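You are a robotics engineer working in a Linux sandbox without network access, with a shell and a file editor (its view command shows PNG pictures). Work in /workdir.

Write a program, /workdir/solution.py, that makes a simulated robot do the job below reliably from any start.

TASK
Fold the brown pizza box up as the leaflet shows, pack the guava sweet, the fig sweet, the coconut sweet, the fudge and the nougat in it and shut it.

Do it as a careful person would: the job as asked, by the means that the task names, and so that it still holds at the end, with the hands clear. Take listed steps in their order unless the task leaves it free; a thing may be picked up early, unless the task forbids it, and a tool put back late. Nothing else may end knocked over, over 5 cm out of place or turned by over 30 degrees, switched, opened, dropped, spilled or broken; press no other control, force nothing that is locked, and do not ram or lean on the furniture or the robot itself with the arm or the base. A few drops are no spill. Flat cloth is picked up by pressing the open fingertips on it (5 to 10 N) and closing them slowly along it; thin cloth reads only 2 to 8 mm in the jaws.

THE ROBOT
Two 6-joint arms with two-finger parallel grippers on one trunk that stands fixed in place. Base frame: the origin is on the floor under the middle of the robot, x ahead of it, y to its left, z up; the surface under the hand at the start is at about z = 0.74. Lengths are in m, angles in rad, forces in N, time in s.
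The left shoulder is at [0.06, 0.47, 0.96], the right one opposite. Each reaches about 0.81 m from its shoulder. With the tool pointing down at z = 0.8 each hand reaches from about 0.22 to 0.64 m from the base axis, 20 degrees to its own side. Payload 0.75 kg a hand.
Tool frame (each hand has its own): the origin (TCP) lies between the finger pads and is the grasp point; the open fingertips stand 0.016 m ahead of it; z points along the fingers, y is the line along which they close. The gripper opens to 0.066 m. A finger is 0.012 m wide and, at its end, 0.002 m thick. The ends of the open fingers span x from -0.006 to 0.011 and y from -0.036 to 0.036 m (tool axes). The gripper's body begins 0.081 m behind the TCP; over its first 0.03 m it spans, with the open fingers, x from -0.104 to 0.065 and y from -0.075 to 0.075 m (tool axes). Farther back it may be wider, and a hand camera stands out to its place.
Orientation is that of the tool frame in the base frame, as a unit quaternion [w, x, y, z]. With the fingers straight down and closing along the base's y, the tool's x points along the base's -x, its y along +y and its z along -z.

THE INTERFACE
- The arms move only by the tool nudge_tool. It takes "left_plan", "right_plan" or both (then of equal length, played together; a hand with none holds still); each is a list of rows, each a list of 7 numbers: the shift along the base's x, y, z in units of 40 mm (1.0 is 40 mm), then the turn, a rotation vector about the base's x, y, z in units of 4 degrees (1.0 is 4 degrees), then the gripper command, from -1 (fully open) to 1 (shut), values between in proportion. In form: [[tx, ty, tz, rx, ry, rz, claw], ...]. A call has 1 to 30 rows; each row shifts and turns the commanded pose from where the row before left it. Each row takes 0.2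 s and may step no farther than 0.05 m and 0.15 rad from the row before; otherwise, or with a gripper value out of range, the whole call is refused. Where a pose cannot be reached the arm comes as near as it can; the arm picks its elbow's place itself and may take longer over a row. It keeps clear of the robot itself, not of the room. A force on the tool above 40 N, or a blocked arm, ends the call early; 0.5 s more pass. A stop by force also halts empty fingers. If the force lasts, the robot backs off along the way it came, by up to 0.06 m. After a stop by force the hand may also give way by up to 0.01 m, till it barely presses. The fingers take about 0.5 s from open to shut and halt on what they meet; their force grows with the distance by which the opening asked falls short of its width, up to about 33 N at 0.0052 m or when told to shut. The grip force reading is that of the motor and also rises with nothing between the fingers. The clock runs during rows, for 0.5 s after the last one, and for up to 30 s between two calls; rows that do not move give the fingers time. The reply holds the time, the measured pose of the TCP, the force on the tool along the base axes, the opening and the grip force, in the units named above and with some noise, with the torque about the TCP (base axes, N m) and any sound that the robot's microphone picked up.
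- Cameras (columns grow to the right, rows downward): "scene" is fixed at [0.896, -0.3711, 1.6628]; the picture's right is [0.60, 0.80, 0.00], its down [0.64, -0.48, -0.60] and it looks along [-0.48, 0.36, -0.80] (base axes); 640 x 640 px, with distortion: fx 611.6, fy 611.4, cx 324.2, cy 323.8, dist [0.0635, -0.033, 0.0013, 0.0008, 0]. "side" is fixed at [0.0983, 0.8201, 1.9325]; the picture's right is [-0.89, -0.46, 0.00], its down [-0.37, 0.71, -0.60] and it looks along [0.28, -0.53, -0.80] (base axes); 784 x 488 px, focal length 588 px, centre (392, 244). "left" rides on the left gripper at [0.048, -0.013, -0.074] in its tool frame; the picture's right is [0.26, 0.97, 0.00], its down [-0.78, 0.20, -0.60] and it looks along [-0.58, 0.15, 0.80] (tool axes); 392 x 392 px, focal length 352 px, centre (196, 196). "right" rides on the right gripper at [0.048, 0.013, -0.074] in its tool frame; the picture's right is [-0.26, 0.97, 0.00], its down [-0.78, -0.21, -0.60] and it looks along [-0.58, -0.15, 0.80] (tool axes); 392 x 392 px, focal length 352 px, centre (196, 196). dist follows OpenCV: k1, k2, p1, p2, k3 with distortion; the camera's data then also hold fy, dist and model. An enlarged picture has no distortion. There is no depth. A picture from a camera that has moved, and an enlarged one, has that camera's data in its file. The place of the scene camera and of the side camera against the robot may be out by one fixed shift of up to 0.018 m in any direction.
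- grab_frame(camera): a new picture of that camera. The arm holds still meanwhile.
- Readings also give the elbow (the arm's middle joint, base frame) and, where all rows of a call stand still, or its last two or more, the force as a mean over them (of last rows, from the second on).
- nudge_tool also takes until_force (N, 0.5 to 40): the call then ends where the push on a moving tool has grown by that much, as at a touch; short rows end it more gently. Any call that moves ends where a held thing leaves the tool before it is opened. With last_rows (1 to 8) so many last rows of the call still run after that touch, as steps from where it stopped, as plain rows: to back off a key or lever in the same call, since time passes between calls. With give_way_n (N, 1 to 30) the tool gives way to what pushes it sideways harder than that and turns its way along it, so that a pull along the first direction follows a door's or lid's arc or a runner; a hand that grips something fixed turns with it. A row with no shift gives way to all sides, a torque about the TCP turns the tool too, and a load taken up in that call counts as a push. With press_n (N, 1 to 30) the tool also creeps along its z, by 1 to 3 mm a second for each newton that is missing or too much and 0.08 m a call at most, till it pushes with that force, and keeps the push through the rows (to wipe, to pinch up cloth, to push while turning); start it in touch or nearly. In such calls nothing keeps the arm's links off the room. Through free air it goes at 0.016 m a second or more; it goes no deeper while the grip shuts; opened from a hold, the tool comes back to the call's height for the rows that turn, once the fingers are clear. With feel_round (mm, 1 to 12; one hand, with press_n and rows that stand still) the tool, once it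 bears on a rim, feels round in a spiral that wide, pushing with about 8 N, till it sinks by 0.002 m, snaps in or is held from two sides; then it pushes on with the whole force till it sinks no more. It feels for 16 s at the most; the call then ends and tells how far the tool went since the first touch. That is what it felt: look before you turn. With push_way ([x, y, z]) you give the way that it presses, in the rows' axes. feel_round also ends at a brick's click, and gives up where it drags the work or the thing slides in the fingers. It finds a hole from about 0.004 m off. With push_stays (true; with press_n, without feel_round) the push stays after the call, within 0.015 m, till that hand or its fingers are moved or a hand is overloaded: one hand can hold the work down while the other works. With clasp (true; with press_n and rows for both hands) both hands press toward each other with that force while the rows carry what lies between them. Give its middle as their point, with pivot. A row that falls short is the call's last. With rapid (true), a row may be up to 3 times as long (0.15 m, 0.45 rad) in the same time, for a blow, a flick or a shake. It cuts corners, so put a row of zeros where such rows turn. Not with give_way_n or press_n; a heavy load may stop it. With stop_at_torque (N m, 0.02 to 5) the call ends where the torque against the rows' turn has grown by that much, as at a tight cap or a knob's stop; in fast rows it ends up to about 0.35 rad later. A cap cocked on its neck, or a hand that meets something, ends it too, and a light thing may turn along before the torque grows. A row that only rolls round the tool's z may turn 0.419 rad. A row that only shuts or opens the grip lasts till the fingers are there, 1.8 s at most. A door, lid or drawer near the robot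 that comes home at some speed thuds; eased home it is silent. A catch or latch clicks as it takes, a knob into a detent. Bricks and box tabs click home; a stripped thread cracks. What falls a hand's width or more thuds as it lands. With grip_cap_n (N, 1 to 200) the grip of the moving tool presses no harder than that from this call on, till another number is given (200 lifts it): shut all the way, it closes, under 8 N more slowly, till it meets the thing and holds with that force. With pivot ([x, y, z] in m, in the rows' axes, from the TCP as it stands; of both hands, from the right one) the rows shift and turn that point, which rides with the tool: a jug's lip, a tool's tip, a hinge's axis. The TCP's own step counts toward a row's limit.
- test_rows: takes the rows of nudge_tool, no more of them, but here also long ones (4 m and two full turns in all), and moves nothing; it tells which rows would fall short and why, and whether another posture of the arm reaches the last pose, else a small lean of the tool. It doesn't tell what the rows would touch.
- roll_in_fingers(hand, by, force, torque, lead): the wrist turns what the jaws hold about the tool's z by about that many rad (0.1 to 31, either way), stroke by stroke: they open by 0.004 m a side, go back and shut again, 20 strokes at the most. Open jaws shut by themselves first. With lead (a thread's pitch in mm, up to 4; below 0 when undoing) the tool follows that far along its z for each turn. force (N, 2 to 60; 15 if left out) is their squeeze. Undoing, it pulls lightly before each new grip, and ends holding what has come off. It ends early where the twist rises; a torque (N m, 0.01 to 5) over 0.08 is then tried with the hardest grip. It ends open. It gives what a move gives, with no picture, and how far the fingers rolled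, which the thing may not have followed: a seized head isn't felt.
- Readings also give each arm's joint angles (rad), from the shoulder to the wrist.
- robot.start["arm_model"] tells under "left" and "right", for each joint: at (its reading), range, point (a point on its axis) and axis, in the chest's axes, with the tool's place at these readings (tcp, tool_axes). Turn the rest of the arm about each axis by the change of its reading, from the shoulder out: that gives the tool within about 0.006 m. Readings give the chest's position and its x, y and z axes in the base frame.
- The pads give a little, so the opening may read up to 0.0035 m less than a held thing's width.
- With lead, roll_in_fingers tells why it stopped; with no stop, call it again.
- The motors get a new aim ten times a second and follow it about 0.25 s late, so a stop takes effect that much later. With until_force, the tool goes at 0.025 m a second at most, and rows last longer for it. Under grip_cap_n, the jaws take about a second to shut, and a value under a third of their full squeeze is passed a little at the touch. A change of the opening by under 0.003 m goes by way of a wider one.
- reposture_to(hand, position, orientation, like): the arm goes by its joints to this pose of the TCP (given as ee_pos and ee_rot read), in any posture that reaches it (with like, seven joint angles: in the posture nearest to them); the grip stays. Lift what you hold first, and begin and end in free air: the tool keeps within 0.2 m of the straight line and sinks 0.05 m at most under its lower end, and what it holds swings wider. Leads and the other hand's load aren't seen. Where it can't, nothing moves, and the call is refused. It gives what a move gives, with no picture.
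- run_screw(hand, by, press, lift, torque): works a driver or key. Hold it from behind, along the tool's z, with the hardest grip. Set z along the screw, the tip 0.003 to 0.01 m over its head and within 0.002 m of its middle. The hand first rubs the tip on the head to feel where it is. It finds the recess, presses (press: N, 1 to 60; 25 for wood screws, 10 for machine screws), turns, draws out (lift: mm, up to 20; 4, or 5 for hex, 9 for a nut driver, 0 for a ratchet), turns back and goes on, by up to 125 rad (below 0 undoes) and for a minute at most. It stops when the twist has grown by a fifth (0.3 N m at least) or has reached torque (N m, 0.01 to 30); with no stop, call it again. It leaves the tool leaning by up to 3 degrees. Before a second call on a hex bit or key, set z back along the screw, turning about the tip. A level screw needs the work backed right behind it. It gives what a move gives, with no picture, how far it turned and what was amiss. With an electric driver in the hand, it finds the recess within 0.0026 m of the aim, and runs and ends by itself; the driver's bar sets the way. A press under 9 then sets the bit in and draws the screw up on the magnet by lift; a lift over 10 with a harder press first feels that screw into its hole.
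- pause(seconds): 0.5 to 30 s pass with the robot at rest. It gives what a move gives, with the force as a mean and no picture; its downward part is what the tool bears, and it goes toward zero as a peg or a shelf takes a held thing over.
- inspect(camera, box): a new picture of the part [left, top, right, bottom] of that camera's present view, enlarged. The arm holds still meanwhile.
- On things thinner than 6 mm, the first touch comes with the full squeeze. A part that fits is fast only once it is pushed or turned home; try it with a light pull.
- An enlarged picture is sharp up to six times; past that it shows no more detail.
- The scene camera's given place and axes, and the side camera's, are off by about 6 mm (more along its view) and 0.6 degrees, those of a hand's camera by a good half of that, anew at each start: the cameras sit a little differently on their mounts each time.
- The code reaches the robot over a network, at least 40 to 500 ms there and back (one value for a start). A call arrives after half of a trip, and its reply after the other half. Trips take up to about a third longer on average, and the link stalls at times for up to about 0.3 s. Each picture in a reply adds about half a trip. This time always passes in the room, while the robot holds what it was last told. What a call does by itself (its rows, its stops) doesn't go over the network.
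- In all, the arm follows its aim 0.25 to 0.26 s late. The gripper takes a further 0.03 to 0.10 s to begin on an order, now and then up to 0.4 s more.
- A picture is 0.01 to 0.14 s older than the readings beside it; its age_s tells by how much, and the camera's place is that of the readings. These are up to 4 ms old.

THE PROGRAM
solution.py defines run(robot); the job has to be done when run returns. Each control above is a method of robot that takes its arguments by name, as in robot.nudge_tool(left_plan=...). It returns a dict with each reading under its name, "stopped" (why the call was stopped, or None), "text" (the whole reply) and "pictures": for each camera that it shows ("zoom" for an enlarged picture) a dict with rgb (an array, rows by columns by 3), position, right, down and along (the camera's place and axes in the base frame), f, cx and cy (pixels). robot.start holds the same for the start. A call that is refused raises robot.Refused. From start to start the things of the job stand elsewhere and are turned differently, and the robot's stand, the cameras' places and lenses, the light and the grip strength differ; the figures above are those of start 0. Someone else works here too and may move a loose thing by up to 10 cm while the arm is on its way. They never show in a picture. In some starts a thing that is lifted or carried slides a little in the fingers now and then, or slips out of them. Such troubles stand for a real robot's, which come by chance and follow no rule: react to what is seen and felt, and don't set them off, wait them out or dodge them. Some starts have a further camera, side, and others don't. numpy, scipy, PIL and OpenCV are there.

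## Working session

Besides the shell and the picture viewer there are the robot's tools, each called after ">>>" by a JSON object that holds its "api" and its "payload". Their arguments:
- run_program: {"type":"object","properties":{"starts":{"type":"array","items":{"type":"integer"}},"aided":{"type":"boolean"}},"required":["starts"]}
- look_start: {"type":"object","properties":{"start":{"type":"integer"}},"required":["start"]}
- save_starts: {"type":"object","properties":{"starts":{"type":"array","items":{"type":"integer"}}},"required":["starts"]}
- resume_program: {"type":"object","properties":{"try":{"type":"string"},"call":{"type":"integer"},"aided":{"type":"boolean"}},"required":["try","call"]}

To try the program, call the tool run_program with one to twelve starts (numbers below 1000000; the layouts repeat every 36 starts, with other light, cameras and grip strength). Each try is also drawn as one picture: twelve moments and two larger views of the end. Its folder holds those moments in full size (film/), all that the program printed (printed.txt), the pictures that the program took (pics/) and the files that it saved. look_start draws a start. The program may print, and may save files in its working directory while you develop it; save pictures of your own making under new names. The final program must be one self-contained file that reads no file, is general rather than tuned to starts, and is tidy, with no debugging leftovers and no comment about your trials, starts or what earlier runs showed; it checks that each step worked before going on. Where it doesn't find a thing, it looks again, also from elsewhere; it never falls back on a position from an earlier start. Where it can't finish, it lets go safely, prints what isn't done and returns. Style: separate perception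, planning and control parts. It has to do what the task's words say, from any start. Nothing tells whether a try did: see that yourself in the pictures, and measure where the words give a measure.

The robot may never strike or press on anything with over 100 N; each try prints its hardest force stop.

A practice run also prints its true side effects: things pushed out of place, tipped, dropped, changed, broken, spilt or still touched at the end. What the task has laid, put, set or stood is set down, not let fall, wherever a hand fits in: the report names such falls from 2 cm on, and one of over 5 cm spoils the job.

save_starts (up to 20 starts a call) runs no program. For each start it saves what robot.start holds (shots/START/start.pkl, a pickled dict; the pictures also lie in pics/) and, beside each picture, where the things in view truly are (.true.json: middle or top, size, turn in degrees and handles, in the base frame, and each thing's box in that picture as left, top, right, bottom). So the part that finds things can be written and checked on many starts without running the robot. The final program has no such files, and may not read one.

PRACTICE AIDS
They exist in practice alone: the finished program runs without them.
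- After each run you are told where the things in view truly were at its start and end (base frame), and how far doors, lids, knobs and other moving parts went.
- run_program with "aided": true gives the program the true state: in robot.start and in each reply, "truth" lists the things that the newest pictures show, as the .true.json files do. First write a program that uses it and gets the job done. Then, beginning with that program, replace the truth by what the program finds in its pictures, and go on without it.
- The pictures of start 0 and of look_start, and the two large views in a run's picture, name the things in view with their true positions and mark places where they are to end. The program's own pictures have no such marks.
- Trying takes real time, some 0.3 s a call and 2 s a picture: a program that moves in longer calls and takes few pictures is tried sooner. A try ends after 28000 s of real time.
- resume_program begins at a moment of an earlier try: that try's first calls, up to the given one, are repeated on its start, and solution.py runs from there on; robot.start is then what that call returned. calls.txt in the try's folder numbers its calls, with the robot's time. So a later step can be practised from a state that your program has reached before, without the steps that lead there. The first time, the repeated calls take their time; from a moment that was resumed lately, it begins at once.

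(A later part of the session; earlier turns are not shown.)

```bash
cd /workdir; cat src/d_plan.py
```

```text
# ---------------------------------------------------------------- planning

TIP = np.array([3.1, 0, 16.2]) * MM
WRIST = 0.216
NO_PUSH = np.zeros(3)
SHOULDERS = {'left': np.array([0.06, 0.47, 0.96]), 'right': np.array([0.06, -0.47, 0.96])}


class Pose:
    """Where the middle between the fingertips is to be, the tool's axes, the opening, and the push of a tip."""

    def __init__(self, tip, axes, gap=OPEN, push=NO_PUSH, finger=0):
        self.tip, self.axes, self.gap, self.push, self.finger = np.array(tip, float), axes, gap, np.array(push, float), finger

    @staticmethod
    def at(point, axes, gap=OPEN, finger=0, push=0.0, jaws=None):
        """The pose with the lowest point of one finger's tip (-1 or 1; 0 for both) at a point."""
        tip = point - axes[:, 1] * finger * gap / 2 + UP * 4.8 * MM * abs(axes[2, 0])
        return Pose(tip, axes, gap if jaws is None else jaws, -UP * push, finger * gap / 2)

    def but(self, **changes):
        return Pose(**{**vars(self), **changes})

    def raised(self, by):
        return self.but(tip=self.tip + UP * by, push=NO_PUSH)

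    def backed(self, by):
        return self.but(tip=self.tip - self.axes[:, 2] * by, push=NO_PUSH)

    def tool(self):
        return self.tip - self.axes @ TIP, self.axes

    def towards(self, other, step=0.025):
        """Even steps from this pose to another."""
        w = turn_of(other.axes @ self.axes.T)
        count = 1 + int(max(np.linalg.norm(other.tip - self.tip) / step, np.linalg.norm(w) / 0.12,
                            np.linalg.norm(other.push - self.push) / 6))
        return [Pose(self.tip + (other.tip - self.tip) * u, turn(w * u) @ self.axes, self.gap + (other.gap - self.gap) * u,
                     self.push + (other.push - self.push) * u, other.finger) for u in np.arange(1, count + 1) / count]


def through(start, poses, step=0.025):
    """A path along straight lines from one pose through others."""
    path = []
    for pose in poses:
        path += start.towards(pose, step)
        start = pose
    return path


def leaning(box, hand, lean, close):
    """Tool axes for a hand that leans back by these degrees along the box's x and y and closes along a line of the box.

    Of the two ways round, it is the one with the camera towards the hand's own shoulder."""
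    axes = tool_frame(-box.way(*np.tan(np.array(lean) * DEG), 1), box.way(*close, 0))
    return axes * [-1, -1, 1] if axes[:, 0] @ (SHOULDERS[hand] - [0.4, 0, 0.96]) < 0 else axes


def rolled(axes, out, degrees):
    """Tool axes turned so that the finger on the side `out` rises."""
    return turn(cross(out, UP) * degrees * DEG) @ axes


def finger_on(axes, way):
    return 1 if axes[:, 1] @ way > 0 else -1


def finger_outline(gap, fingers):
    """Points along the edges of these fingers, from the middle between the tips, in tool axes."""
    ends = np.array([[(7.9, 0.6, 16.2), (23.8, 0.6, -53)], [(-1.7, 0.6, 16.2), (-16.3, 0.6, -53)],
                     [(7.9, 1.5, 16.2), (23.8, 25.9, -53)], [(-1.7, 1.5, 16.2), (-16.3, 25.9, -53)]]) * MM
    points = np.concatenate([np.linspace(a, b, 60) for a, b in ends]) + [0, gap / 2, 0]
    return np.concatenate([points * [1, finger, 1] for finger in fingers]) - TIP


def against(box, name, spot, axes, gap=0.0, fingers=(-1, 1), force=0.0):
    """The pose in which fingers bear on a panel's outer face, with their tip at a spot of it (mm on the flat blank)."""
    index = NAMES.index(name)
    R, t = (part[index] for part in box.frames())
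    finger = np.mean(fingers) * gap / 2
    tip = R @ (np.array([*spot, 0]) * MM) + t - axes[:, 1] * finger
    points = (tip + finger_outline(gap, fingers) @ axes.T - t) @ R
    over = SHEET.panel_at(points[:, :2]) == index
    depth = max(points[over, 2].max(initial=0.0), 0.0) + CARD / 2
    return Pose(tip - R[:, 2] * depth, axes, gap, R[:, 2] * force, finger)


YIELD, SET = 13.0, 0.6


def set_after(degrees):
    """The angle that a crease keeps after it was bent this far."""
    return SET * max(degrees - YIELD, 0)


def moment(length, degrees, rest):
    """What a crease of this length (mm) pushes back with, in N m, when it is bent from the angle it rests at."""
    return 2.1e-5 * length * max(degrees - max(rest, set_after(degrees)), 0)


class Flap:
    """A panel that is bent up from the table, and the place along its crease where a finger meets it (all in mm)."""

    def __init__(self, name, along, last=None):
        _, crease, out, outline = PANELS[name]
        self.name, self.last, self.out = name, last or name, np.array(out, float)
        self.crease = np.where(self.out == 0, along, crease)
        self.length = np.ptp(np.array(outline) @ self.out[::-1])
        self.width = next(w for w in np.arange(60, 0, -0.25)
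                          if SHEET.panel_at((self.crease + self.out * w) * MM) == NAMES.index(self.last))

    def at(self, box, out, z):
        return box.point(*(self.crease + self.out * out), z)

    def edge(self, box):
        """How far out from the crease and how high above the table the lower side of the free edge is."""
        corner = np.array([[*(self.crease + self.out * self.width), -1.5]]) * MM
        corner = box.local(box.place([NAMES.index(self.last)], corner)[0])
        return (corner[:2] - self.crease) @ self.out, corner[2]


class Pinch:
    """Lifts the edge of a flat flap: one tip slides up to it on the table, the other holds fast on the card inside the
    crease, and the hand then rolls over that tip."""

    def __init__(self, box, flap, hand, tilt):
        self.box, self.flap, self.tilt, self.out = box, flap, tilt, box.way(*flap.out, 0)
        self.axes = leaning(box, hand, (0, 0), flap.out)
        self.outer = finger_on(self.axes, self.out)

    def open(self, z, push=0.0, jaws=None):
        point = self.flap.at(self.box, self.flap.edge(self.box)[0] + 2.5, z)
        gap = min(OPEN, (self.flap.width + 21) * MM)
        return Pose.at(point, rolled(self.axes, self.out, self.tilt), gap, self.outer, push, jaws).but(finger=0.0)

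    def closed(self, roll, gap, push, pull):
        point = self.flap.at(self.box, self.flap.edge(self.box)[0] - 0.5 - gap / MM, 2.2)
        point = point + UP * max(0, gap * np.sin(-roll * DEG) - 0.0027)
        pose = Pose.at(point, rolled(self.axes, self.out, roll), gap - 0.003 * (max(roll, 0) / 30) ** 2, -self.outer, jaws=0)
        return pose.but(finger=-self.outer * gap / 2 * np.clip((roll - self.tilt) / 3, 0, 1), push=-UP * push - self.out * pull)

    def levelling(self, gap):
        return [self.closed(self.tilt * (1 - u), gap, 14 + 6 * u, 6 * u) for u in np.arange(1, 11) / 10]

    def rolling(self, gap, first, last, step):
        return [self.closed(roll, gap, 20, 6) for roll in np.linspace(first, last, int((last - first) / step) + 1)[1:]]


def holding(box, hand, x, y, lean, gap, push):
    """The pose in which the fingertips press the card on the table, or the top of the finished front wall."""
    z = 51 if box['front wall'] > 80 * DEG and y < -85 else 3
    return Pose.at(box.point(x, y, z), leaning(box, hand, (0, lean), (1, 0)), gap, push=push)


def between(first, last, step):
    return np.linspace(first, last, int(abs(last - first) / step) + 2)


def bend_path(box, flap, axes, angles, rest):
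    """A finger's pad follows the edge of a flap up, and its tip then presses the flap over."""
    out, path = box.way(*flap.out, 0), []
    first_bite = np.clip(flap.edge(box)[1] - 1.5, 0, 10)
    for degrees in angles:
        c, s = np.cos(degrees * DEG), np.sin(degrees * DEG)
        along, outer = out * c + UP * s, out * s - UP * c
        bite = np.interp(degrees, [40, 85], [first_bite, 11])
        point = flap.at(box, np.interp(degrees, [35, 60], [-1.5, 0.6]), 1.5) + (along * flap.width + outer * 1.5 - (UP if c > 0 else along) * bite) * MM
        lever = (flap.width - bite * (s if c > 0 else 1)) * MM
        push = -outer * moment(flap.length, degrees, rest) / lever - out * np.interp(degrees, [30, 50], [2.5, 0])
        path.append(Pose.at(point, axes, np.interp(degrees, [100, 150], [OPEN, 0.025]), finger_on(axes, out)).but(push=push))
    return path


def ear_path(box, name, hand, angles, rest):
    """A fingertip sweeps an ear round its upright crease, low down so that the side wall stays put."""
    _, (x, y), (_, out), outline = PANELS[name]
    lever, side, path = np.ptp(np.array(outline)[:, 1]) - 17, np.sign(x), []
    for degrees in angles:
        axes = leaning(box, hand, (side * np.interp(degrees, [50, 130], [5, -6]), out * 16), (1, 0))
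        outer, gap = finger_on(axes, box.way(side, 0, 0)), np.interp(degrees, [60, 110], [0.05, 0])
        path.append(against(box.changed({name: degrees * DEG}), name, (side * 107, y + out * lever), axes, gap, (outer,),
                            moment(43, degrees, rest) / lever / MM))
    return path


def nudge_pose(box, name, hand, degrees, push=0.0):
    """A fingertip against the outside of a side wall that stands at this angle."""
    flap = Flap(name, -40)
    out, axes = box.way(*flap.out, 0), leaning(box, hand, (0, -12), flap.out)
    return Pose.at(flap.at(box, 48 * np.cos(degrees * DEG) + 1.5, 36), axes, 0.03, finger_on(axes, out)).but(push=-out * push)


def lid_angle(box):
    return (box['back wall'] + box['lid']) / DEG


def lid_at(box, degrees):
    """The box with its back wall and lid raised by these degrees in all, shared as their creases give."""
    back = np.interp(degrees, [0, 20, 130, 150, 180], [0, 18, 76, 88, 90])
    return box.changed({'back wall': back * DEG, 'lid': (degrees - back) * DEG})


def lid_lift_path(box, hand, angles):
    """The fingers hold the lid's flap and raise the lid by it; the flap gives where the wrist can follow no farther."""
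    path = []
    for degrees in angles:
        lean = np.clip(90 - degrees - box['lid flap'] / DEG, -48, 32)
        state = lid_at(box, degrees).changed({'lid flap': (90 - degrees - lean) * DEG})
        tip = state.place([NAMES.index('lid flap')], np.array([[0, 348, 0]]) * MM)[0]
        path.append(Pose(tip, leaning(box, hand, (0, lean), (0, 1)), 0.0))
    return path


def lid_swing_path(box, hand, angles):
    """The shut fingers push the lid up and over from behind."""
    return [against(lid_at(box, degrees), 'lid', (0, np.interp(degrees, [20, 70, 110], [316, 300, 290])),
                    leaning(box, hand, (0, np.interp(degrees, [15, 40], [38, 45])), (1, 0)), force=1.0) for degrees in angles]


def backing(box, hand, wall, force):
    """Fingertips against the outside of the front or the back wall, which keep the box from sliding."""
    if wall == 'front wall':
        return against(box, wall, (0, -126), leaning(box, hand, (0, -40), (0, 1)), force=force)
    return against(box.changed({wall: np.pi / 2}), wall, (0, 134), leaning(box, hand, (0, 22), (1, 0)), 0.05, force=force)


def tuck_pose(box, hand, lid, flap):
    """The shut fingers hold the flap at an angle, and by it the lid."""
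    state = lid_at(box, lid).changed({'lid flap': flap * DEG})
    return against(state, 'lid flap', (0, 354), leaning(box, hand, (0, -45), (0, 1)),
                   force=moment(162, flap, box['lid flap'] / DEG) / 0.0265)


def lid_press_pose(box, hand):
    return against(lid_at(box, 180), 'lid', (0, 308), leaning(box, hand, (0, -15), (0, 1)), force=8.0)


FRONT = ('front wall', 'wall top', 'inner wall')
RAISING = np.array([(4, 5, 12), (18, 9, 18), (40, 11, 21), (66, 11, 22), (88, 12, 22)], float)
# the three creases; how far from its crease a fingertip bears on the inner wall (mm), and how hard; the hand's lean
WIPING = np.array([(32, 3, 10, 7, 0, 38), (60, 5, 12, 7, 2, 34), (88, 7, 14, 7, 3, 30), (90, 16, 20, 7, 18, 30),
                   (90, 40, 22, 8, 14, 30), (90, 70, 26, 13, 9, 30), (90, 92, 30, 19, 6, 30), (90, 92, 45, 28, 4, 16),
                   (90, 92, 54, 38, 3, 2)], float)
ASTRIDE = 32


def stages(table, first=0.0):
    return [[np.interp(stage, np.arange(len(table)), column) for column in table.T] for stage in np.arange(first, len(table) - 0.9, 0.25)]


def astride(box, hand, y, z, gap, lean, push=0.0):
    """A pose astride the front wall, given by its outer fingertip's place and the opening (mm)."""
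    axes = leaning(box, hand, (0, -lean), (0, 1))
    return Pose.at(box.point(0, y, z), axes, gap * MM, finger_on(axes, box.way(0, -1, 0)), push).but(finger=0.0)


def raise_front_path(box, hand):
    """The shut fingers slide under the edge of the front wall's strip, raise the strip and let it spring back."""
    flap, axes, path = Flap('wall top', 0, 'inner wall'), leaning(box, hand, (0, -30), (0, 1)), []
    inner = finger_on(axes, box.way(0, 1, 0))
    along_back = axes[:, 2] * np.cos(19.4 * DEG) - axes[:, 1] * inner * np.sin(19.4 * DEG)
    for angles in stages(RAISING):
        state = box.changed({name: max(angle * DEG, box[name]) for name, angle in zip(FRONT, angles)})
        if sum(state[name] for name in FRONT) < 80 * DEG:
            path.append(Pose(flap.at(box, *flap.edge(state)) + (along_back * 16 - axes[:, 1] * inner * 1.5) * MM, axes, 0.0))
        else:
            path.append(against(state, 'inner wall', (0, -181), axes, force=3.0))
    edge_out, edge_z = flap.edge(box)
    low = np.clip(edge_z - 9, 0.5, box.local(path[0].tip)[2])
    outside, under = (path[0].but(tip=flap.at(box, edge_out + offset, low)) for offset in (7, -9))
    return [outside] + through(outside, [under, path[0]], 0.005) + path[1:] + path[-1:] * 4 + path[-3:5:-2]


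def wipe_path(box, hand, first=0.0):
    """The inner fingertip pushes the raised strip over, at first close by the wall's top, whose crease is the stiffer one.

    The outer finger comes to back the wall."""
    path, bent = [], np.clip(box['inner wall'] / DEG - 10, 0, 60)
    for wall, top, inner_wall, reach, force, lean in stages(WIPING, first):
        inner_wall = min(inner_wall + bent, max(inner_wall, 140 - top))
        state, axes = box.changed(dict(zip(FRONT, np.array([wall, top, inner_wall]) * DEG))), leaning(box, hand, (0, -lean), (0, 1))
        inner = finger_on(axes, box.way(0, 1, 0))
        pose, finger = against(state, 'inner wall', (0, -151.5 - reach), axes, 0.0, (inner,), force), inner * ASTRIDE * MM / 2
        path.append(Pose(pose.tip - axes[:, 1] * finger, axes, ASTRIDE * MM, pose.push, finger))
    return path + through(path[-1], [astride(box, hand, -99, 7, ASTRIDE, 0, 5)], 0.004)


def roll_in_path(box, hand):
    """Brings the raised strip upright and folds it in, until the fingers stand astride it.

    The opening changes in wide steps only, since the jaws make a small change by way of a wider opening."""
    if box['wall top'] < 22 * DEG:
        return wipe_path(box, hand)
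    first, wipe = astride(box, hand, -168, 20, 66, 38), wipe_path(box, hand, 5.5)
    path = [first] + through(first, [astride(box, hand, -118, 24, 66, 38), astride(box, hand, -99, 36, 66, 38)], 0.005)
    path += [astride(box, hand, -99, 36, gap, 38) for gap in (56, 46, 39, ASTRIDE)]
    return path + through(path[-1], wipe[:1], 0.004) + wipe[1:]


def watching(box, hand, x, y, height=150, lean=5):
    """A pose from which a hand's camera looks along the box at a place of it."""
    side = 1 if hand == 'left' else -1
    axes = leaning(box, hand, (0, -lean if hand == hands_for(box)[0] else lean), (1, 0))
    along = axes @ [-0.58, side * 0.15, 0.8]
    eye = box.point(x, y, 15) + along * (height + 75) * MM / along[2]
    return Pose(eye - axes @ (np.array([0.048, -side * 0.013, -0.074]) - TIP), axes)


def hands_for(box):
    """The hand on the side of the box's front, and the one on the side of its lid."""
    return ('left', 'right') if box.way(0, -1, 0)[1] > 0 else ('right', 'left')


def looking_at(hand, target, height, heading, nod=0, tilt=0):
    """A pose with the tips at a height above the table, whose camera looks at a point.

    The heading counts from straight ahead towards the other arm; a nod makes the view steeper."""
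    side = 1 if hand == 'left' else -1
    ahead = turn(UP * -side * heading * DEG)[:, 0]
    axes = turn(cross(UP, ahead) * nod * DEG) @ turn(ahead * side * tilt * DEG) @ tool_frame(-UP, cross(UP, ahead))
    eye, along = axes @ (np.array([0.048, -side * 0.013, -0.074]) - TIP), axes @ [-0.58, side * 0.15, 0.8]
    return Pose(target - eye - along * (TABLE + height + eye[2] - target[2]) / -along[2], axes)


# place on the blank's front half and on its lid half (mm); height, heading, nod, tilt
SURVEY = [((0, -60), (0, 230), 0.17, 50, 15, 0), ((-90, -130), (-70, 280), 0.16, 0, 0, 18),
          ((80, -110), (80, 270), 0.14, 130, 10, -15), ((-90, -110), (-80, 150), 0.10, 90, 22, 15),
          ((90, 40), (90, 130), 0.11, 90, -15, -20), ((-60, -150), (-40, 320), 0.09, 20, 10, -18),
          ((-70, 20), (-70, 140), 0.09, 70, -10, 22), ((70, -120), (70, 280), 0.08, 100, 0, 0)]


def survey_poses(box, hand):
    """Poses from which a hand sees the flat blank with its joints turned in many ways, each on its own side."""
    side, poses = 1 if hand == 'left' else -1, []
    middle, in_front = box.point(0, 85, 0)[1], box.way(0, -1, 0)[1] * side > 0
    for front, back, *view in SURVEY:
        x, y = front if in_front else back
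        pose = looking_at(hand, box.point(x * -np.sign(box.way(1, 0, 0)[0]), y, 0), *view)
        tip = [np.clip(pose.tip[0], 0.27, 0.42), middle + side * max(side * (pose.tip[1] - middle), 0.14), pose.tip[2]]
        poses.append(pose.but(tip=tip))
    return poses


def scan_poses(hand):
    """Poses from which a hand sees its half of the table."""
    side = 1 if hand == 'left' else -1
    return [looking_at(hand, UP * TABLE, 0.27, heading, nod).but(tip=[x, side * y, TABLE + 0.27])
            for x, y, heading, nod in ((0.3, 0.14, 15, 30), (0.42, 0.34, 30, 15), (0.42, 0.52, 15, 15), (0.3, 0.44, 70, 40))]


def standby(hand):
    return looking_at(hand, UP * TABLE, 0.2, 40).but(tip=[0.32, 0.4 if hand == 'left' else -0.4, TABLE + 0.2])
```

```bash
cd /workdir; cat src/d_steps.py src/g_main.py
```

```text
FLAP_GOAL = 110


class Step:
    """One step of the leaflet: when it is done, which creases it may change, and the poses it needs room for."""

    watch, height = 170, 150

    def choices(self):
        return []

    def spots(self):
        """The places of the box (mm) that need the table under them."""
        return [(x, y) for x in (-92, 92) for y in (-60, 60)]


class FoldFlap(Step):
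    """A side wall, a wing or the lid's flap is lifted and bent over.

    Walls and wings are bent so far that they stay upright. The flap keeps some spring, since that holds the lid shut."""

    def __init__(self, box, name):
        front, rear = hands_for(box)
        self.name, out = name, PANELS[name][2][0]
        if name.endswith('side'):
            far = box.way(out, 0, 0)[0] > 0
            self.hand, self.holder, self.hold, self.lean = front, rear, (-45 * out, 25, 35, 0.0, 20), -20
            self.lift, self.flap = Flap(name, -55 if far else -30), Flap(name, -20)
            self.goal, self.extra, self.dwell, self.least = 150, 6, 28, 80
        else:
            self.hand, self.holder, self.hold, self.lean = rear, front, (0, 165, -28, 0.0, 18), 20 * abs(out)
            self.lift, self.flap, self.watch = Flap(name, 255 * abs(out)), Flap(name, 280 * abs(out)), 250
            self.goal, self.extra, self.dwell, self.least = (168, 2, 20, 93) if out else (FLAP_GOAL, 0, 4, 48)

    def done(self, box):
        return box[self.name] > self.least * DEG

    def choices(self):
        ears = [name for name in with_children(self.name) if name != self.name]
        return [angles_of(self.name, -2, 112)] + [angles_of(name, -50, 10) for name in ears]

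    def path(self, box, angles, rest):
        out = box.way(*self.flap.out, 0)
        return bend_path(box, self.flap, rolled(leaning(box, self.hand, (0, self.lean), self.flap.out), out, -3), angles, rest)

    def poses(self, box):
        pinch = Pinch(box, self.lift, self.hand, -3.3)
        work = [pinch.open(0), pinch.closed(27, 0.055, 0, 0)] + self.path(box, [15, 90, self.goal], 0)
        return [(self.hand, pose) for pose in work] + [(self.holder, holding(box, self.holder, *self.hold))]

    def spots(self):
        return super().spots() + [tuple(self.lift.crease)]


class TuckEar(Step):
    """An ear of a side wall is swept inwards."""

    def __init__(self, box, side, end):
        self.name, self.wall = f'{side} {end} ear', side + ' side'
        self.hand, self.holder = hands_for(box)[::1 if end == 'front' else -1]
        self.goal, self.hold = (163, (0, 190, 15, 0.04, 18)) if end == 'front' else (168, (0, -120, -15, 0.04, 18))

    def done(self, box):
        return box[self.name] > 72 * DEG

    def choices(self):
        return [angles_of(self.wall, 60, 100), angles_of(self.name, -50, 110)]

    def poses(self, box):
        work = ear_path(box.changed({self.wall: np.pi / 2}), self.name, self.hand, [-58, 20, 90, self.goal], 0)
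        return [(self.hand, pose) for pose in work] + [(self.holder, holding(box, self.holder, *self.hold))]


class TrueWall(Step):
    """A side wall that the ears have pushed outwards is set upright again."""

    def __init__(self, box, side):
        self.hand, self.holder = hands_for(box)
        self.name, self.hold, self.least = side + ' side', (-35 * SIDES[side], 28, 35, 0.0, 20), 84

    def done(self, box):
        return box[self.name] > self.least * DEG

    def choices(self):
        return [angles_of(self.name, 60, 100)]

    def poses(self, box):
        work = [nudge_pose(box, self.name, self.hand, degrees) for degrees in (62, 94)]
        return [(self.hand, pose) for pose in work] + [(self.holder, holding(box, self.holder, *self.hold))]


class RollFront(Step):
    """The front wall is raised and rolled over the ears until its tabs click into the floor."""

    name, hold, watch = 'front wall', (0, 38, 32, 0.016, 22), 130
    STATES = [(0, 0, 0), (0, 2, 10), (10, 8, 15), (25, 10, 15), (50, 10, 15), (50, 35, 18), (50, 55, 20), (50, 55, 35),
              (50, 52, 63), (48, 30, 66), (48, 4, 76), (90, 85, 95)]

    def __init__(self, box):
        self.hand, self.holder = hands_for(box)
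        self.lift = Flap('wall top', 0, 'inner wall')

    def done(self, box):
        return box['front wall'] > 78 * DEG and box['wall top'] + box['inner wall'] > 150 * DEG

    def choices(self):
        return [[dict(zip(FRONT, np.array(state) * DEG)) for state in self.STATES]]

    def poses(self, box):
        work = [Pinch(box, self.lift, self.hand, -3.3).open(0), astride(box, self.hand, -99, 7, 34, 0)]
        return [(self.hand, pose) for pose in work] + [(self.holder, holding(box, self.holder, *self.hold))]


class Pack(Step):
    """The sweets go into five places of the tray that leave room for the fingers and for the lid's wings."""

    name, watch, PLACES = 'packing', 250, [(41, -44), (-41, -44), (0, 4), (41, 52), (-41, 52)]

    def places(self, box, hand):
        return self.PLACES[::1 if hand == hands_for(box)[0] else -1]

    def poses(self, box):
        return [(hand, Pose(box.point(x, y, 10), leaning(box, hand, (0, 0), (0, 1))))
                for hand in hands_for(box) for x, y in self.places(box, hand)[:3]]

    @staticmethod
    def holds(box, sweet):
        corners = box.local(sweet.corners())
        return (np.abs(corners[:, 0]) < 80).all() and (np.abs(corners[:, 1] - 8) < 82).all() and corners[:, 2].max() < 45


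class ShutLid(Step):
    """The back wall and the lid are swung over, with the wings and the flap inside."""

    name, watch, height, AJAR = 'lid', 150, 240, 160

    def __init__(self, box):
        self.holder, self.hand = hands_for(box)

    def done(self, box):
        return lid_angle(box) > 176

    def choices(self):
        return [[{'back wall': back * DEG, 'lid': lid * DEG} for back in range(0, 91, 5) for lid in range(0, 106, 5) if abs(back - lid) < 45]]

    def poses(self, box):
        work = lid_lift_path(box, self.hand, [0, 70]) + lid_swing_path(box, self.hand, [15, 90, self.AJAR])
        return [(self.hand, pose) for pose in work] + [(self.holder, lid_press_pose(box, self.holder))]


def leaflet(box):
    """The folding steps in the leaflet's order."""
    sides = sorted(SIDES, key=lambda side: -box.way(SIDES[side], 0, 0)[0])
    return ([FoldFlap(box, side + ' side') for side in sides]
            + [TuckEar(box, side, end) for end in ('back', 'front') for side in sides]
            + [TrueWall(box, side) for side in sides] + [RollFront(box)]
            + [FoldFlap(box, name) for name in (sides[0] + ' lid wing', sides[1] + ' lid wing', 'lid flap')])


def block(low, high):
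    """Points on the faces of a block given in mm."""
    grid = np.stack(np.meshgrid(*(between(a, b, 16) for a, b in zip(low, high)), indexing='ij'), -1).reshape(-1, 3)
    return grid[(np.isclose(grid, low) | np.isclose(grid, high)).any(1)] * MM


HAND_BODY = np.concatenate([block((-30, -75, -100), (30, 75, -81)), block((-104, -21, -135), (-30, 21, -85)),
                            block((43, -25, -93), (65, 25, -71)), block((-30, -30, -220), (30, 30, -100))]) - TIP
PLATFORM = 0.18, 0.833
REACH = 0.592


def hand_points(pose):
    return pose.tip + np.concatenate([HAND_BODY, finger_outline(pose.gap, (-1, 1))[::6]]) @ pose.axes.T


class Room:
    """How much room the hands and the box have: the arms' reach, the robot's platform, the leaflet, the table's edge."""

    def __init__(self, ground):
        self.ground = ground

    def from_leaflet(self, points):
        """The leaflet leans back, so a point has more room the higher it is."""
        return self.ground.at(self.ground.headroom, points - (points[..., 2:] - TABLE) * [0.45, 0, 0]).min(-1)

    def for_hand(self, hand, pose, shifts=np.zeros((1, 3))):
        """What a pose has to spare, in m, for each of these shifts."""
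        points = hand_points(pose) + shifts[:, None]
        reach = REACH - np.linalg.norm(pose.tip - pose.axes[:, 2] * WRIST + shifts - SHOULDERS[hand], axis=1)
        platform = np.maximum(points[..., 0] - PLATFORM[0], (points[..., 2] - PLATFORM[1]) * 2).min(1) - 0.006
        return np.min([reach, platform, self.from_leaflet(points) - 0.008], 0)

    def for_step(self, step, box, shifts=np.zeros((1, 3))):
        spots = np.array([box.point(x, y, 0) for x, y in step.spots()]) + shifts[:, None]
        card = self.from_leaflet(np.concatenate(box.sheets()) + shifts[:, None]) - 0.004
        return np.min([self.for_hand(hand, pose, shifts) for hand, pose in step.poses(box)]
                      + [card, self.ground.at(self.ground.room, spots).min(1)], 0)

    def place_for(self, steps, box, margin):
        """Where the box should lie for the first of these steps, and for as many of the next as can be.

        It is None if the box has this margin to spare as it lies, or nearly as much as it can have."""
        side = 1 if hands_for(box)[0] == 'left' else -1
        square = box.changed(dict(x=0.0, y=0.0, yaw=np.pi * np.round(box['yaw'] / np.pi)))
        shifts = np.array([(x, side * y, 0) for x in np.arange(0.33, 0.45, 0.004) for y in np.arange(-0.01, 0.15, 0.01)])
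        spare = self.for_step(steps[0], square, shifts)
        if abs(box['yaw'] - square['yaw']) < 8 * DEG and self.for_step(steps[0], box)[0] > min(margin, spare.max() - 0.006):
            return None
        for step in steps[1:6]:
            both = np.minimum(spare, self.for_step(step, square, shifts))
            if both.max() < 0.005:
                break
            spare = both
        way = np.linalg.norm(shifts - box.point(0, 0, 0) * [1, 1, 0], axis=1)
        x, y, _ = shifts[np.argmax(np.minimum(spare, 0.012) - 0.02 * way)]
        return square.changed(dict(x=x, y=y))

    def drag_spots(self, box, goal):
        """For each hand, where its fingertips press the card to drag the box."""
        def spare(hand, spot):
            poses = [holding(each, hand, *spot, 0.05, 0) for each in (box, goal)]
            return min(min(self.for_hand(hand, pose)[0], self.ground.at(self.ground.room, pose.tip[None])[0] - 0.025, 0.015)
                       for pose in poses)

        front, rear = hands_for(box)
        rolled_up = box['front wall'] > 80 * DEG
        spots = {front: [(x, -93 if rolled_up else -45, -15) for x in (0, -30, 30)], rear: [(x, y, 15) for y in (190, 165) for x in (0, -45, 45)]}
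        return {hand: max(spots[hand], key=lambda spot: spare(hand, spot)) for hand in spots}

    def around(self, hand, pose, box, sweets):
        """What a hand at a sweet has to spare, with the table, the box and these other sweets counted in."""
        points = hand_points(pose)
        return min([self.for_hand(hand, pose)[0], points[:len(HAND_BODY), 2].min() - TABLE - 0.012,
                    box.distances(points[points[:, 2] > TABLE + 0.012]).min()] + [each.distances(points).min() for each in sweets])

    def grip_for(self, sweet, box, others):
        """The best grip of a sweet: upright and across its width where that has room."""
        grips = [Grip(hand, across, tilt, flip) for hand in SHOULDERS for across in (1, 0) for tilt in (0, 15, 25, 35, 45, 52)
                 for flip in ((False, True) if tilt == 0 else (False,)) if sweet.size[across] < OPEN - 0.005]

        def worth(grip):
            pose = grip.pose(sweet)
            spare = min(self.around(grip.hand, pose, box, others), self.for_hand(grip.hand, pose.backed(0.05))[0])
            own_side = (sweet.foot[1] > 0) == (grip.hand == 'left')
            return min(spare, 0.004) * 1000 - grip.tilt / 15 - 3 * (grip.across == 0) - 0.5 * grip.flip + 2 * own_side

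        return max(grips, key=worth)

    def parking(self, sweet, grip, box, others):
        """The sweet on a free place of the table, near its hand and clear of wherever the box may be put."""
        side = 1 if grip.hand == 'left' else -1
        least = 0.40 if grip.hand == hands_for(box)[0] else 0.45

        def worth(parked):
            apart = min([np.linalg.norm(other.foot - parked.foot) for other in others], default=1) - 0.09
            spare = min(self.around(grip.hand, grip.pose(parked), box, others), apart,
                        self.ground.at(self.ground.room, parked.foot[None])[0] - 0.055,
                        np.linalg.norm(parked.foot - SHOULDERS[grip.hand]) - 0.33 - 0.22 * np.sin(grip.tilt * DEG))
            return min(spare, 0.01) - 0.02 * np.linalg.norm(parked.foot - sweet.foot) - 0.03 * abs(parked.foot[0] - 0.42)

        return max((sweet.moved([x, side * y, TABLE], (1 - grip.across) * np.pi / 2)
                    for x in np.arange(0.3, 0.58, 0.03) for y in np.arange(least, 0.6, 0.03)), key=worth)


class Grip:
    """How a hand takes a sweet: across which of its sides, and by how much the fingers point away from the shoulder."""

    def __init__(self, hand, across, tilt, flip):
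        self.hand, self.across, self.tilt, self.flip = hand, across, tilt, flip

    def pose(self, sweet):
        along = sweet.axes[:, 1 - self.across]
        along = along * np.sign(along @ (sweet.foot - SHOULDERS[self.hand])) * (-1 if self.flip else 1)
        axes = tool_frame(along * np.sin(self.tilt * DEG) - UP * np.cos(self.tilt * DEG), cross(UP, along))
        return Pose.at(sweet.foot + UP * max(0.007, sweet.size[2] - 0.022), axes, min(sweet.size[self.across] + 0.02, OPEN))

    def lookout(self, sweet):
        """A pose above the sweet from which the camera sees all of it."""
        pose = self.pose(sweet).backed(0.045)
        return pose.but(tip=pose.tip + pose.axes[:, 0] * 0.03 * np.cos(self.tilt * DEG) ** 2 + UP * 0.025, gap=OPEN)


def on_the_way(box, goal, count):
    return [box.changed({name: box[name] + (goal[name] - box[name]) * u for name in ('x', 'y', 'yaw')})
            for u in np.linspace(0, 1, count)]


def in_the_way(sweet, box, goal):
    """Whether the box, or the fingers at its edges, would meet a sweet here or on the way to the goal."""
    ring = np.array([turn(UP * angle)[:, 0] * 0.03 for angle in np.arange(0, 360, 45) * DEG] + [np.zeros(3)])
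    points = (sweet.corners()[::2, None] + ring).reshape(-1, 3)
    return any((SHEET.panel_at(each.local(points)[:, :2] * MM) != 255).any() for each in on_the_way(box, goal, 8))


def run(robot):
    job = Job(robot)
    try:
        job.run()
    except (Unfinished, Setback, robot.Refused) as reason:
        print('Stopped:', reason)
    job.clear_hands()
    for part in job.left_to_do:
        print('Not done:', part)
```

```bash
cd /workdir; cat src/e_control.py; cat exp/watch.py exp/e21.py; cat lg.sh
```

```text
# ---------------------------------------------------------------- control


class Setback(Exception):
    """A move did not go as planned; the step may be tried again."""


class Slip(Setback):
    """The jaws have lost what they pressed on."""


class Unfinished(Exception):
    """The job cannot be taken any further."""


class Arm:
    """Turns poses into rows, allowing for the joints' errors, friction, sag and softness."""

    FRICTION = np.array([2.5, 16.5, 8.0, 2.5, 4.0, 3.5]) / 1000
    SAG = np.array([0, 2.8, 1.4, 0, 0, 0]) / 1000
    STIFFNESS = np.array([140.0, 210, 230, 60, 110, 30])

    def __init__(self, name, start):
        self.name = name
        self.kinematics = Kinematics(start['arm_model'][name], np.array(start['chest position'], float))
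        self.calibration = Calibration(self.kinematics)
        self.friction = self.FRICTION.copy()
        self.read(start)
        self.restart(self.q - self.SAG * self.kinematics.weight_torques(self.q), OPEN)

    def read(self, reply):
        self.q = self.kinematics.solve(np.array(reply[self.name + '_ee_pos']), from_quat(reply[self.name + '_ee_rot']),
                                       np.array(reply[self.name + '_joint angles'])[JOINTS])[0]
        self.opening, self.grip = reply[self.name + '_finger_gap'], reply[self.name + '_finger_force']
        self.force = np.array(reply.get(self.name + '_mean force', reply[self.name + '_ft_force']))

    def restart(self, commanded, gap):
        """Takes the place where the arm stands as its goal, with these joint angles commanded."""
        self.command, self.aim, self.goal = self.kinematics.pose(commanded), self.q.copy(), self.pose().but(gap=gap)
        self.heading, self.came, self.bias = np.zeros(6), np.zeros(6), np.zeros(6)

    def pose(self):
        p, R = self.kinematics.pose(self.q + self.calibration.joint_errors(self.q))
        return Pose(p + R @ TIP, R, self.opening)

    def joints_along(self, path):
        """The readings at which the hand truly is at each pose, or None if one is out of reach."""
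        q, joints = self.aim + self.calibration.joint_errors(self.aim), []
        for pose in path:
            q, miss = self.kinematics.solve(*pose.tool(), q)
            if miss > 0.001:
                return None
            joints.append(q - self.calibration.joint_errors(q))
        return joints

    def travel(self, start, end, step=0.04):
        """A straight path between two poses on which the hand turns the way its joints allow."""
        first, last = (self.kinematics.reach(*pose.tool())[0] for pose in (start, end))
        count = 1 + int(max(np.linalg.norm(end.tip - start.tip) / step, np.linalg.norm((last - first)[3:]) / 0.14,
                            np.linalg.norm(turn_of(end.axes @ start.axes.T)) / 0.12))
        path = []
        for u in np.arange(1, count) / count:
            pose = Pose(start.tip + (end.tip - start.tip) * u, self.kinematics.pose(first + (last - first) * u)[1],
                        start.gap + (end.gap - start.gap) * u)
            path.append(self.nearest(pose, 0.59))
        return path + [end]

    def nearest(self, pose, reach=0.56):
        """The pose, drawn towards the shoulder until the arm reaches it with something to spare."""
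        wrist = pose.tip - pose.axes[:, 2] * WRIST - SHOULDERS[self.name]
        return pose.but(tip=pose.tip - unit(wrist * [1, 1, 0]) * max(np.linalg.norm(wrist) - reach, 0))

    def way_to(self, pose, height):
        """A path that goes up to a height above the table, across, and down to a pose. Far places are left and neared
        along a line from the shoulder."""
        ends = [each.raised(max(0, TABLE + height - each.tip[2])) for each in (self.goal, pose)]
        first, last = ends
        if np.linalg.norm(last.tip - first.tip) > 0.15:
            first, last = (each.but(tip=each.tip - unit((each.tip - SHOULDERS[self.name]) * [1, 1, 0]) * max(each.tip[0] - 0.52, 0))
                           for each in ends)
        up = [self.goal.raised(0)] * bool(self.goal.push.any()) + [ends[0]] + [first] * bool(first.tip[0] < ends[0].tip[0])
        down = [ends[1]] * bool(last.tip[0] < ends[1].tip[0]) + [pose]
        return through(self.goal, up, 0.04) + self.travel(first, last) + through(last, down, 0.04)

    def rows(self, path, joints):
        rows = []
        for pose, q in zip(path, joints):
            self.heading = np.clip(self.heading + (q - self.aim) / 0.0015, -1, 1)
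            self.aim, self.goal = q, pose
            rows += self.rows_to_aim()
        return rows

    def rows_to_aim(self):
        p, R, points, axes = self.kinematics.chain(self.aim)
        torques = np.cross(axes, p + R @ (TIP + [0, self.goal.finger, 0]) - points) @ self.goal.push
        p, R = self.kinematics.pose(self.aim - self.SAG * self.kinematics.weight_torques(self.aim)
                                    + self.friction * self.heading + self.bias + torques / self.STIFFNESS)
        shift, w = p - self.command[0], turn_of(R @ self.command[1].T)
        self.command = p, R
        count = 1 + int(max(np.linalg.norm(shift) / 0.049, np.linalg.norm(w) / 0.148))
        claw = np.clip(1 - 2 * self.goal.gap / OPEN, -1, 1)
        return [[float(v) for v in np.r_[shift / count / 0.04, w / count / (4 * DEG), claw]]] * count

    def rest(self):
        """Rows that take the allowance for friction away again, so that the joints do not creep on."""
        self.came, self.heading = self.heading, np.zeros(6)
        return self.rows_to_aim()

    def learn(self):
        """Learns from where the arm has come to rest in free air; tells whether it is close to its goal."""
        error = self.aim - self.q
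        off = np.abs(error) > np.array([0.7, 0.8, 1.2, 4, 3, 4]) / 1000
        lesson = error * off * (np.abs(self.came) > 0.9)
        self.bias += 0.6 * lesson
        self.friction = np.clip(self.friction + 0.3 * lesson * self.came, 0.5 * self.FRICTION, 1.4 * self.FRICTION)
        close = np.linalg.norm(self.goal.tip - self.pose().tip) < 0.0015 and np.abs(error).max() < 0.012
        self.heading = np.sign(error) * off * (not close)
        return close


class Hands:
    """Moves the two arms and takes their pictures."""

    def __init__(self, robot):
        self.robot, self.heard = robot, ''
        self.arms = {name: Arm(name, robot.start) for name in ('left', 'right')}

    def take(self, reply):
        for arm in self.arms.values():
            arm.read(reply)
        self.heard += reply['text']
        if 'held thing' in (reply['stopped'] or ''):
            for arm in self.arms.values():
                arm.command = arm.kinematics.pose(arm.q)
            raise Slip(reply['stopped'])
        if reply['stopped'] or 'out of reach' in reply['text']:
            for arm in self.arms.values():
                arm.restart(arm.q, arm.goal.gap)
            raise Setback(reply['stopped'] or 'a hand fell short')

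    def regain(self, rise, keep=None):
        """Lifts both hands off what they touch and makes their commanded poses known again; one may keep its grip."""
        for arm in self.arms.values():
            arm.restart(arm.kinematics.solve(*arm.command, arm.q)[0], arm.goal.gap)
        for _ in range(3):
            try:
                gaps = {arm: 0.0 if arm is keep else min(arm.opening + 0.004, OPEN) for arm in self.arms.values()}
                self.play({arm: through(arm.goal.but(gap=gap), [arm.nearest(arm.goal.raised(rise), REACH).but(gap=gap)], 0.012)
                           for arm, gap in gaps.items()})
                for arm in self.arms.values():
                    p, R = arm.command
                    self.take(self.robot.reposture_to(hand=arm.name, position=p.tolist(), orientation=to_quat(R),
                                                      like=np.insert(arm.q, 2, 0).tolist()))
                return
            except (Setback, self.robot.Refused):
                rise /= 2
        raise Setback('the hands are stuck')

    def send(self, plans, **options):
        count = max(len(rows) for rows in plans.values())
        plans = {arm.name + '_plan': rows + [[0.0] * 6 + rows[-1][6:]] * (count - len(rows)) for arm, rows in plans.items()}
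        for first in range(0, count, 30):
            self.take(self.robot.nudge_tool(**{key: rows[first:first + 30] for key, rows in plans.items()}, **options))

    def play(self, paths, wait=2, **options):
        """Runs a path of poses for each of these arms at the same time."""
        joints, plans = {arm: arm.joints_along(path) for arm, path in paths.items()}, {}
        if None in joints.values():
            raise Setback('out of reach')
        for arm, path in paths.items():
            rows = arm.rows(path, joints[arm]) or arm.rows_to_aim()
            plans[arm] = rows + ([[0.0] * 6 + rows[-1][6:]] * wait + arm.rest() if wait else [])
        self.send(plans, **options)

    def persist(self, arm, path, **options):
        """Runs a path, and goes on from where it stopped if card shifts between the jaws."""
        paths = {arm: path}
        for _ in range(4):
            try:
                return self.play(paths, wait=0, **options)
            except Slip as slip:
                arm.aim, done = arm.q.copy(), int(re.search(r'row (\d+)', str(slip)).group(1))
                path = path[min(done, len(path) - 1):]
                paths = {**{other: [] for other in self.arms.values()}, arm: path}

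    def move(self, arm, *poses, step=0.025, **options):
        self.play({arm: through(arm.goal, poses, step)}, **options)

    def go(self, poses, height=0.085, **options):
        """Takes each of these arms to its pose, over whatever is lower than the height."""
        self.play({arm: arm.way_to(pose, height) for arm, pose in poses.items()}, **options)

    def settle(self, arm):
        for _ in range(2):
            if arm.learn():
                return
            self.play({arm: []})

    def view(self, arm):
        reply = self.robot.grab_frame(camera=arm.name)
        return HandView(reply['pictures'][arm.name], arm.calibration, arm.q, arm.opening)


def ang(name): return SPY.truth.get(name,{'now':0})['now']
def angs(*names): return '/'.join('%.0f'%ang(n) for n in names)
def short(n): return ''.join(w[0] for w in n.split()).upper() if ' ' in n else n
OFFSET=np.zeros(2)
def box_line(j):
    T=SPY.truth.get('box'); b=j.box
    if T is None or FAKE: return 'at %.0f,%.0f,%.0f'%(b['x']*1000,b['y']*1000,b['yaw']/DEG)
    e=(np.array([b['x'],b['y']])-T['centre'][:2]-OFFSET)*1000
    return 'at %.0f,%.0f,%.0f err %.0f,%.0f,%.0f'%(b['x']*1000,b['y']*1000,b['yaw']/DEG,*e,(b['yaw']/DEG-T['yaw']+180)%360-180)
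def hinges(j,names): return ' '.join('%s %.0f(%.0f)'%(short(n),j.box[n]/DEG,ang(n)) for n in names)
def wrap(cls,name,after):
    f=getattr(cls,name)
    def g(s,*a,**k):
        r=f(s,*a,**k); after(s,r,*a,**k); return r
    setattr(cls,name,g)
def stamp(): return '#%d t%.0f'%(SPY.n,SPY.r['time'])
def keep(j,tag,n):
    for sh in [x for x in SPY.shots if set(x['pics'])&{'left','right'}][-n:]: sh.update(box=j.box.values,prior=j.box.values,tag=tag,cal={k:a.calibration.values for k,a in j.arms.items()})
_view=Hands.view
def view(s,arm):
    v=_view(s,arm); global LAST; LAST=(LAST+[v])[-2:]
    if JOB.box is not None: keep(JOB,'view',1)
    return v
LAST=[]; Hands.view=view
def after_overview(j,r,step,choices=()):
    if SPY.r['time']>LIMIT: raise Unfinished('too long')
    if isinstance(step,ShutLid): lid_line(j,'seen')
    keep(j,'overview',2); log(' ov',stamp(),box_line(j),'sh%.2f'%share(LAST,j.box),hinges(j,dict.fromkeys(n for w in choices for n in w[0])))
def after_look(j,r,arm,choices=(),higher=0):
    keep(j,'look',2 if higher else 1)
    if choices: log('  look',hinges(j,dict.fromkeys(n for w in choices for n in w[0])))
def sweet_line(s):
    T=SPY.truth.get(s.name); t='%s %.0f,%.0f,%.0f h%.0f'%(s.name[:3],*s.foot[:2]*1000,s.yaw/DEG%180,s.size[2]*1000)
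    return t+(' err %.0f,%.0f,%.0f'%(*(s.foot[:2]-T['centre'][:2]-OFFSET)*1000,(s.yaw/DEG-T['yaw']+90)%180-90) if T and not FAKE else '')
def after_survey(j,r):
    global OFFSET
    log('SURVEY',stamp(),box_line(j))
    if 'box' in SPY.truth: OFFSET=np.array([j.box['x'],j.box['y']])-SPY.truth['box']['centre'][:2]
    log('  ',' | '.join(map(sweet_line,j.sweets.values()))); SPY.mark('survey',j)
wrap(Job,'overview',after_overview); wrap(Job,'look',after_look); wrap(Job,'survey',after_survey)
wrap(Job,'perform',lambda j,r,steps: (SPY.mark(type(steps[0]).__name__[:4]+' '+steps[0].name,j)))
wrap(Job,'pack',lambda j,r,steps: SPY.mark('packed',j))
wrap(Job,'drag',lambda j,r,goal,**k: log(' drag to',box_line(j)))
wrap(Job,'sight',lambda j,g,name: log(' sight',stamp(),sweet_line(j.sweets[name]),g.hand[0],g.across,g.tilt,'flip'*g.flip))
wrap(Job,'carry',lambda j,r,name,g,p: log(' put',sweet_line(j.sweets[name]),'unseen' if j.sweets[name] is p else 'off %.0f'%(np.linalg.norm(j.sweets[name].foot-p.foot)*1000)))
wrap(Job,'search',lambda j,r,name: log(' searched',sweet_line(j.sweets[name])))
wrap(Job,'roll_front',lambda j,r,s: log(' rolled',angs(*FRONT)))
def attempt(s,work):
    try: work(); return True
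    except Setback as e:
        import traceback; log(' SETBACK',stamp(),str(e)[:60],[f.name for f in traceback.extract_tb(e.__traceback__)][2:-2])
        if FAKE and not isinstance(e,Slip): SPY.bad=getattr(SPY,'__dict__').get('bad',0)+1
        s.hands.regain(0.04); return False
Job.attempt=attempt
def guarded(f):
    def main(robot):
        try: f(robot)
        except Exception as e:
            import traceback; log('CRASH',repr(e)[:200],[(f.name,f.lineno) for f in traceback.extract_tb(e.__traceback__)][-5:])
            if FAKE: raise
    return main
def resume(robot,run,n):
    global JOB,OFFSET
    JOB=j=robot.resume(run,n); j.arms=j.hands.arms; T=robot.truth.get('box')
    if T: OFFSET=np.array([j.box['x'],j.box['y']])-T['centre'][:2]
    return j
LIMIT=1700
def lid_line(j,tag):
    if FAKE: return
    SPY.zoom(j.box.point(0,20,50),0.2); T=SPY.truth
    log('  LID',tag,stamp(),angs('back wall','lid','lid flap','left lid wing','right lid wing'),'lid@',j.box.local(np.array(T['lid']['centre'])+np.r_[OFFSET,0]).round()[1:],box_line(j),'fl%.0f'%(j.box['lid flap']/DEG))
for n in('swing_lid','tuck_flap','press_lid'): wrap(Job,n,lambda j,r,s,n=n: lid_line(j,n[:5]))
_play=Hands.play
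def play(s,paths,*a,**k):
    _play(s,paths,*a,**k)
    import sys; f=sys._getframe(1); names=(f.f_code.co_name,f.f_back.f_code.co_name)
    if not FAKE and 'tuck_flap' in names and names[0] not in('settle',): log('   tuck',SPY.n,angs('back wall','lid','lid flap'),'y%.0f'%(JOB.box.local(np.array(SPY.truth['box']['centre'])+np.r_[OFFSET,0])[1]),*[JOB.box.local(x.pose().tip).round()[1:] for x in paths])
Hands.play=play
def auto(robot,cands):
    cam=list(robot.start['pictures'])[0]; p=np.array(robot.start['pictures'][cam]['position'])
    for run,n in cands:
        for s in pickle.load(open('/workdir/runs/%s/shots.pkl'%run,'rb')):
            if s['n']==n and cam in s['pics'] and np.abs(np.array(s['pics'][cam]['position'])-p).max()<1e-3: log('RESUME',run,n); return run,resume(robot,run,n)
    if FAKE: return cands[0][0],resume(robot,*cands[0])
def tips(a):
    p=a.pose(); return [JOB.box.local(p.tip+p.axes[:,1]*f*p.gap/2).round(1) for f in(-1,1)]
TRACE={}
_send=Hands.send
def send(s,plans,**k):
    import traceback
    names=[f.name for f in traceback.extract_stack()]; hit=[n for n in TRACE if n in names and 'settle' not in names and 'go' not in names and 'hold' not in names]
    try: _send(s,plans,**k)
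    finally:
        if hit and not FAKE:
            T=SPY.truth['box']; d=JOB.box.local(np.array(T['centre'])+np.r_[OFFSET,0])[:2].round(1)
            for a in list(plans)[-1:]: log('   ',SPY.n,angs(*TRACE[hit[0]]),'d',d,'g%.1f'%(a.opening*1000),'f%.0f'%a.grip,*tips(a),'F',(a.force@turn(UP*JOB.box['yaw'])).round())
Hands.send=send
@guarded
def main(robot):
    global JOB
    JOB=Job(robot)
    try: JOB.run()
    except (Unfinished,Setback) as e: log('STOPPED',repr(e))
    JOB.clear_hands(); log('END',stamp(),JOB.left_to_do)
#!/bin/bash
d=$(ls -d /workdir/runs/${1}* | tail -1)
sed -e "s/'//g; s/left /L/g; s/right /R/g; s/front /f/g; s/back /b/g; s/  */ /g" $d/log.txt | cut -c1-${2:-200}
```

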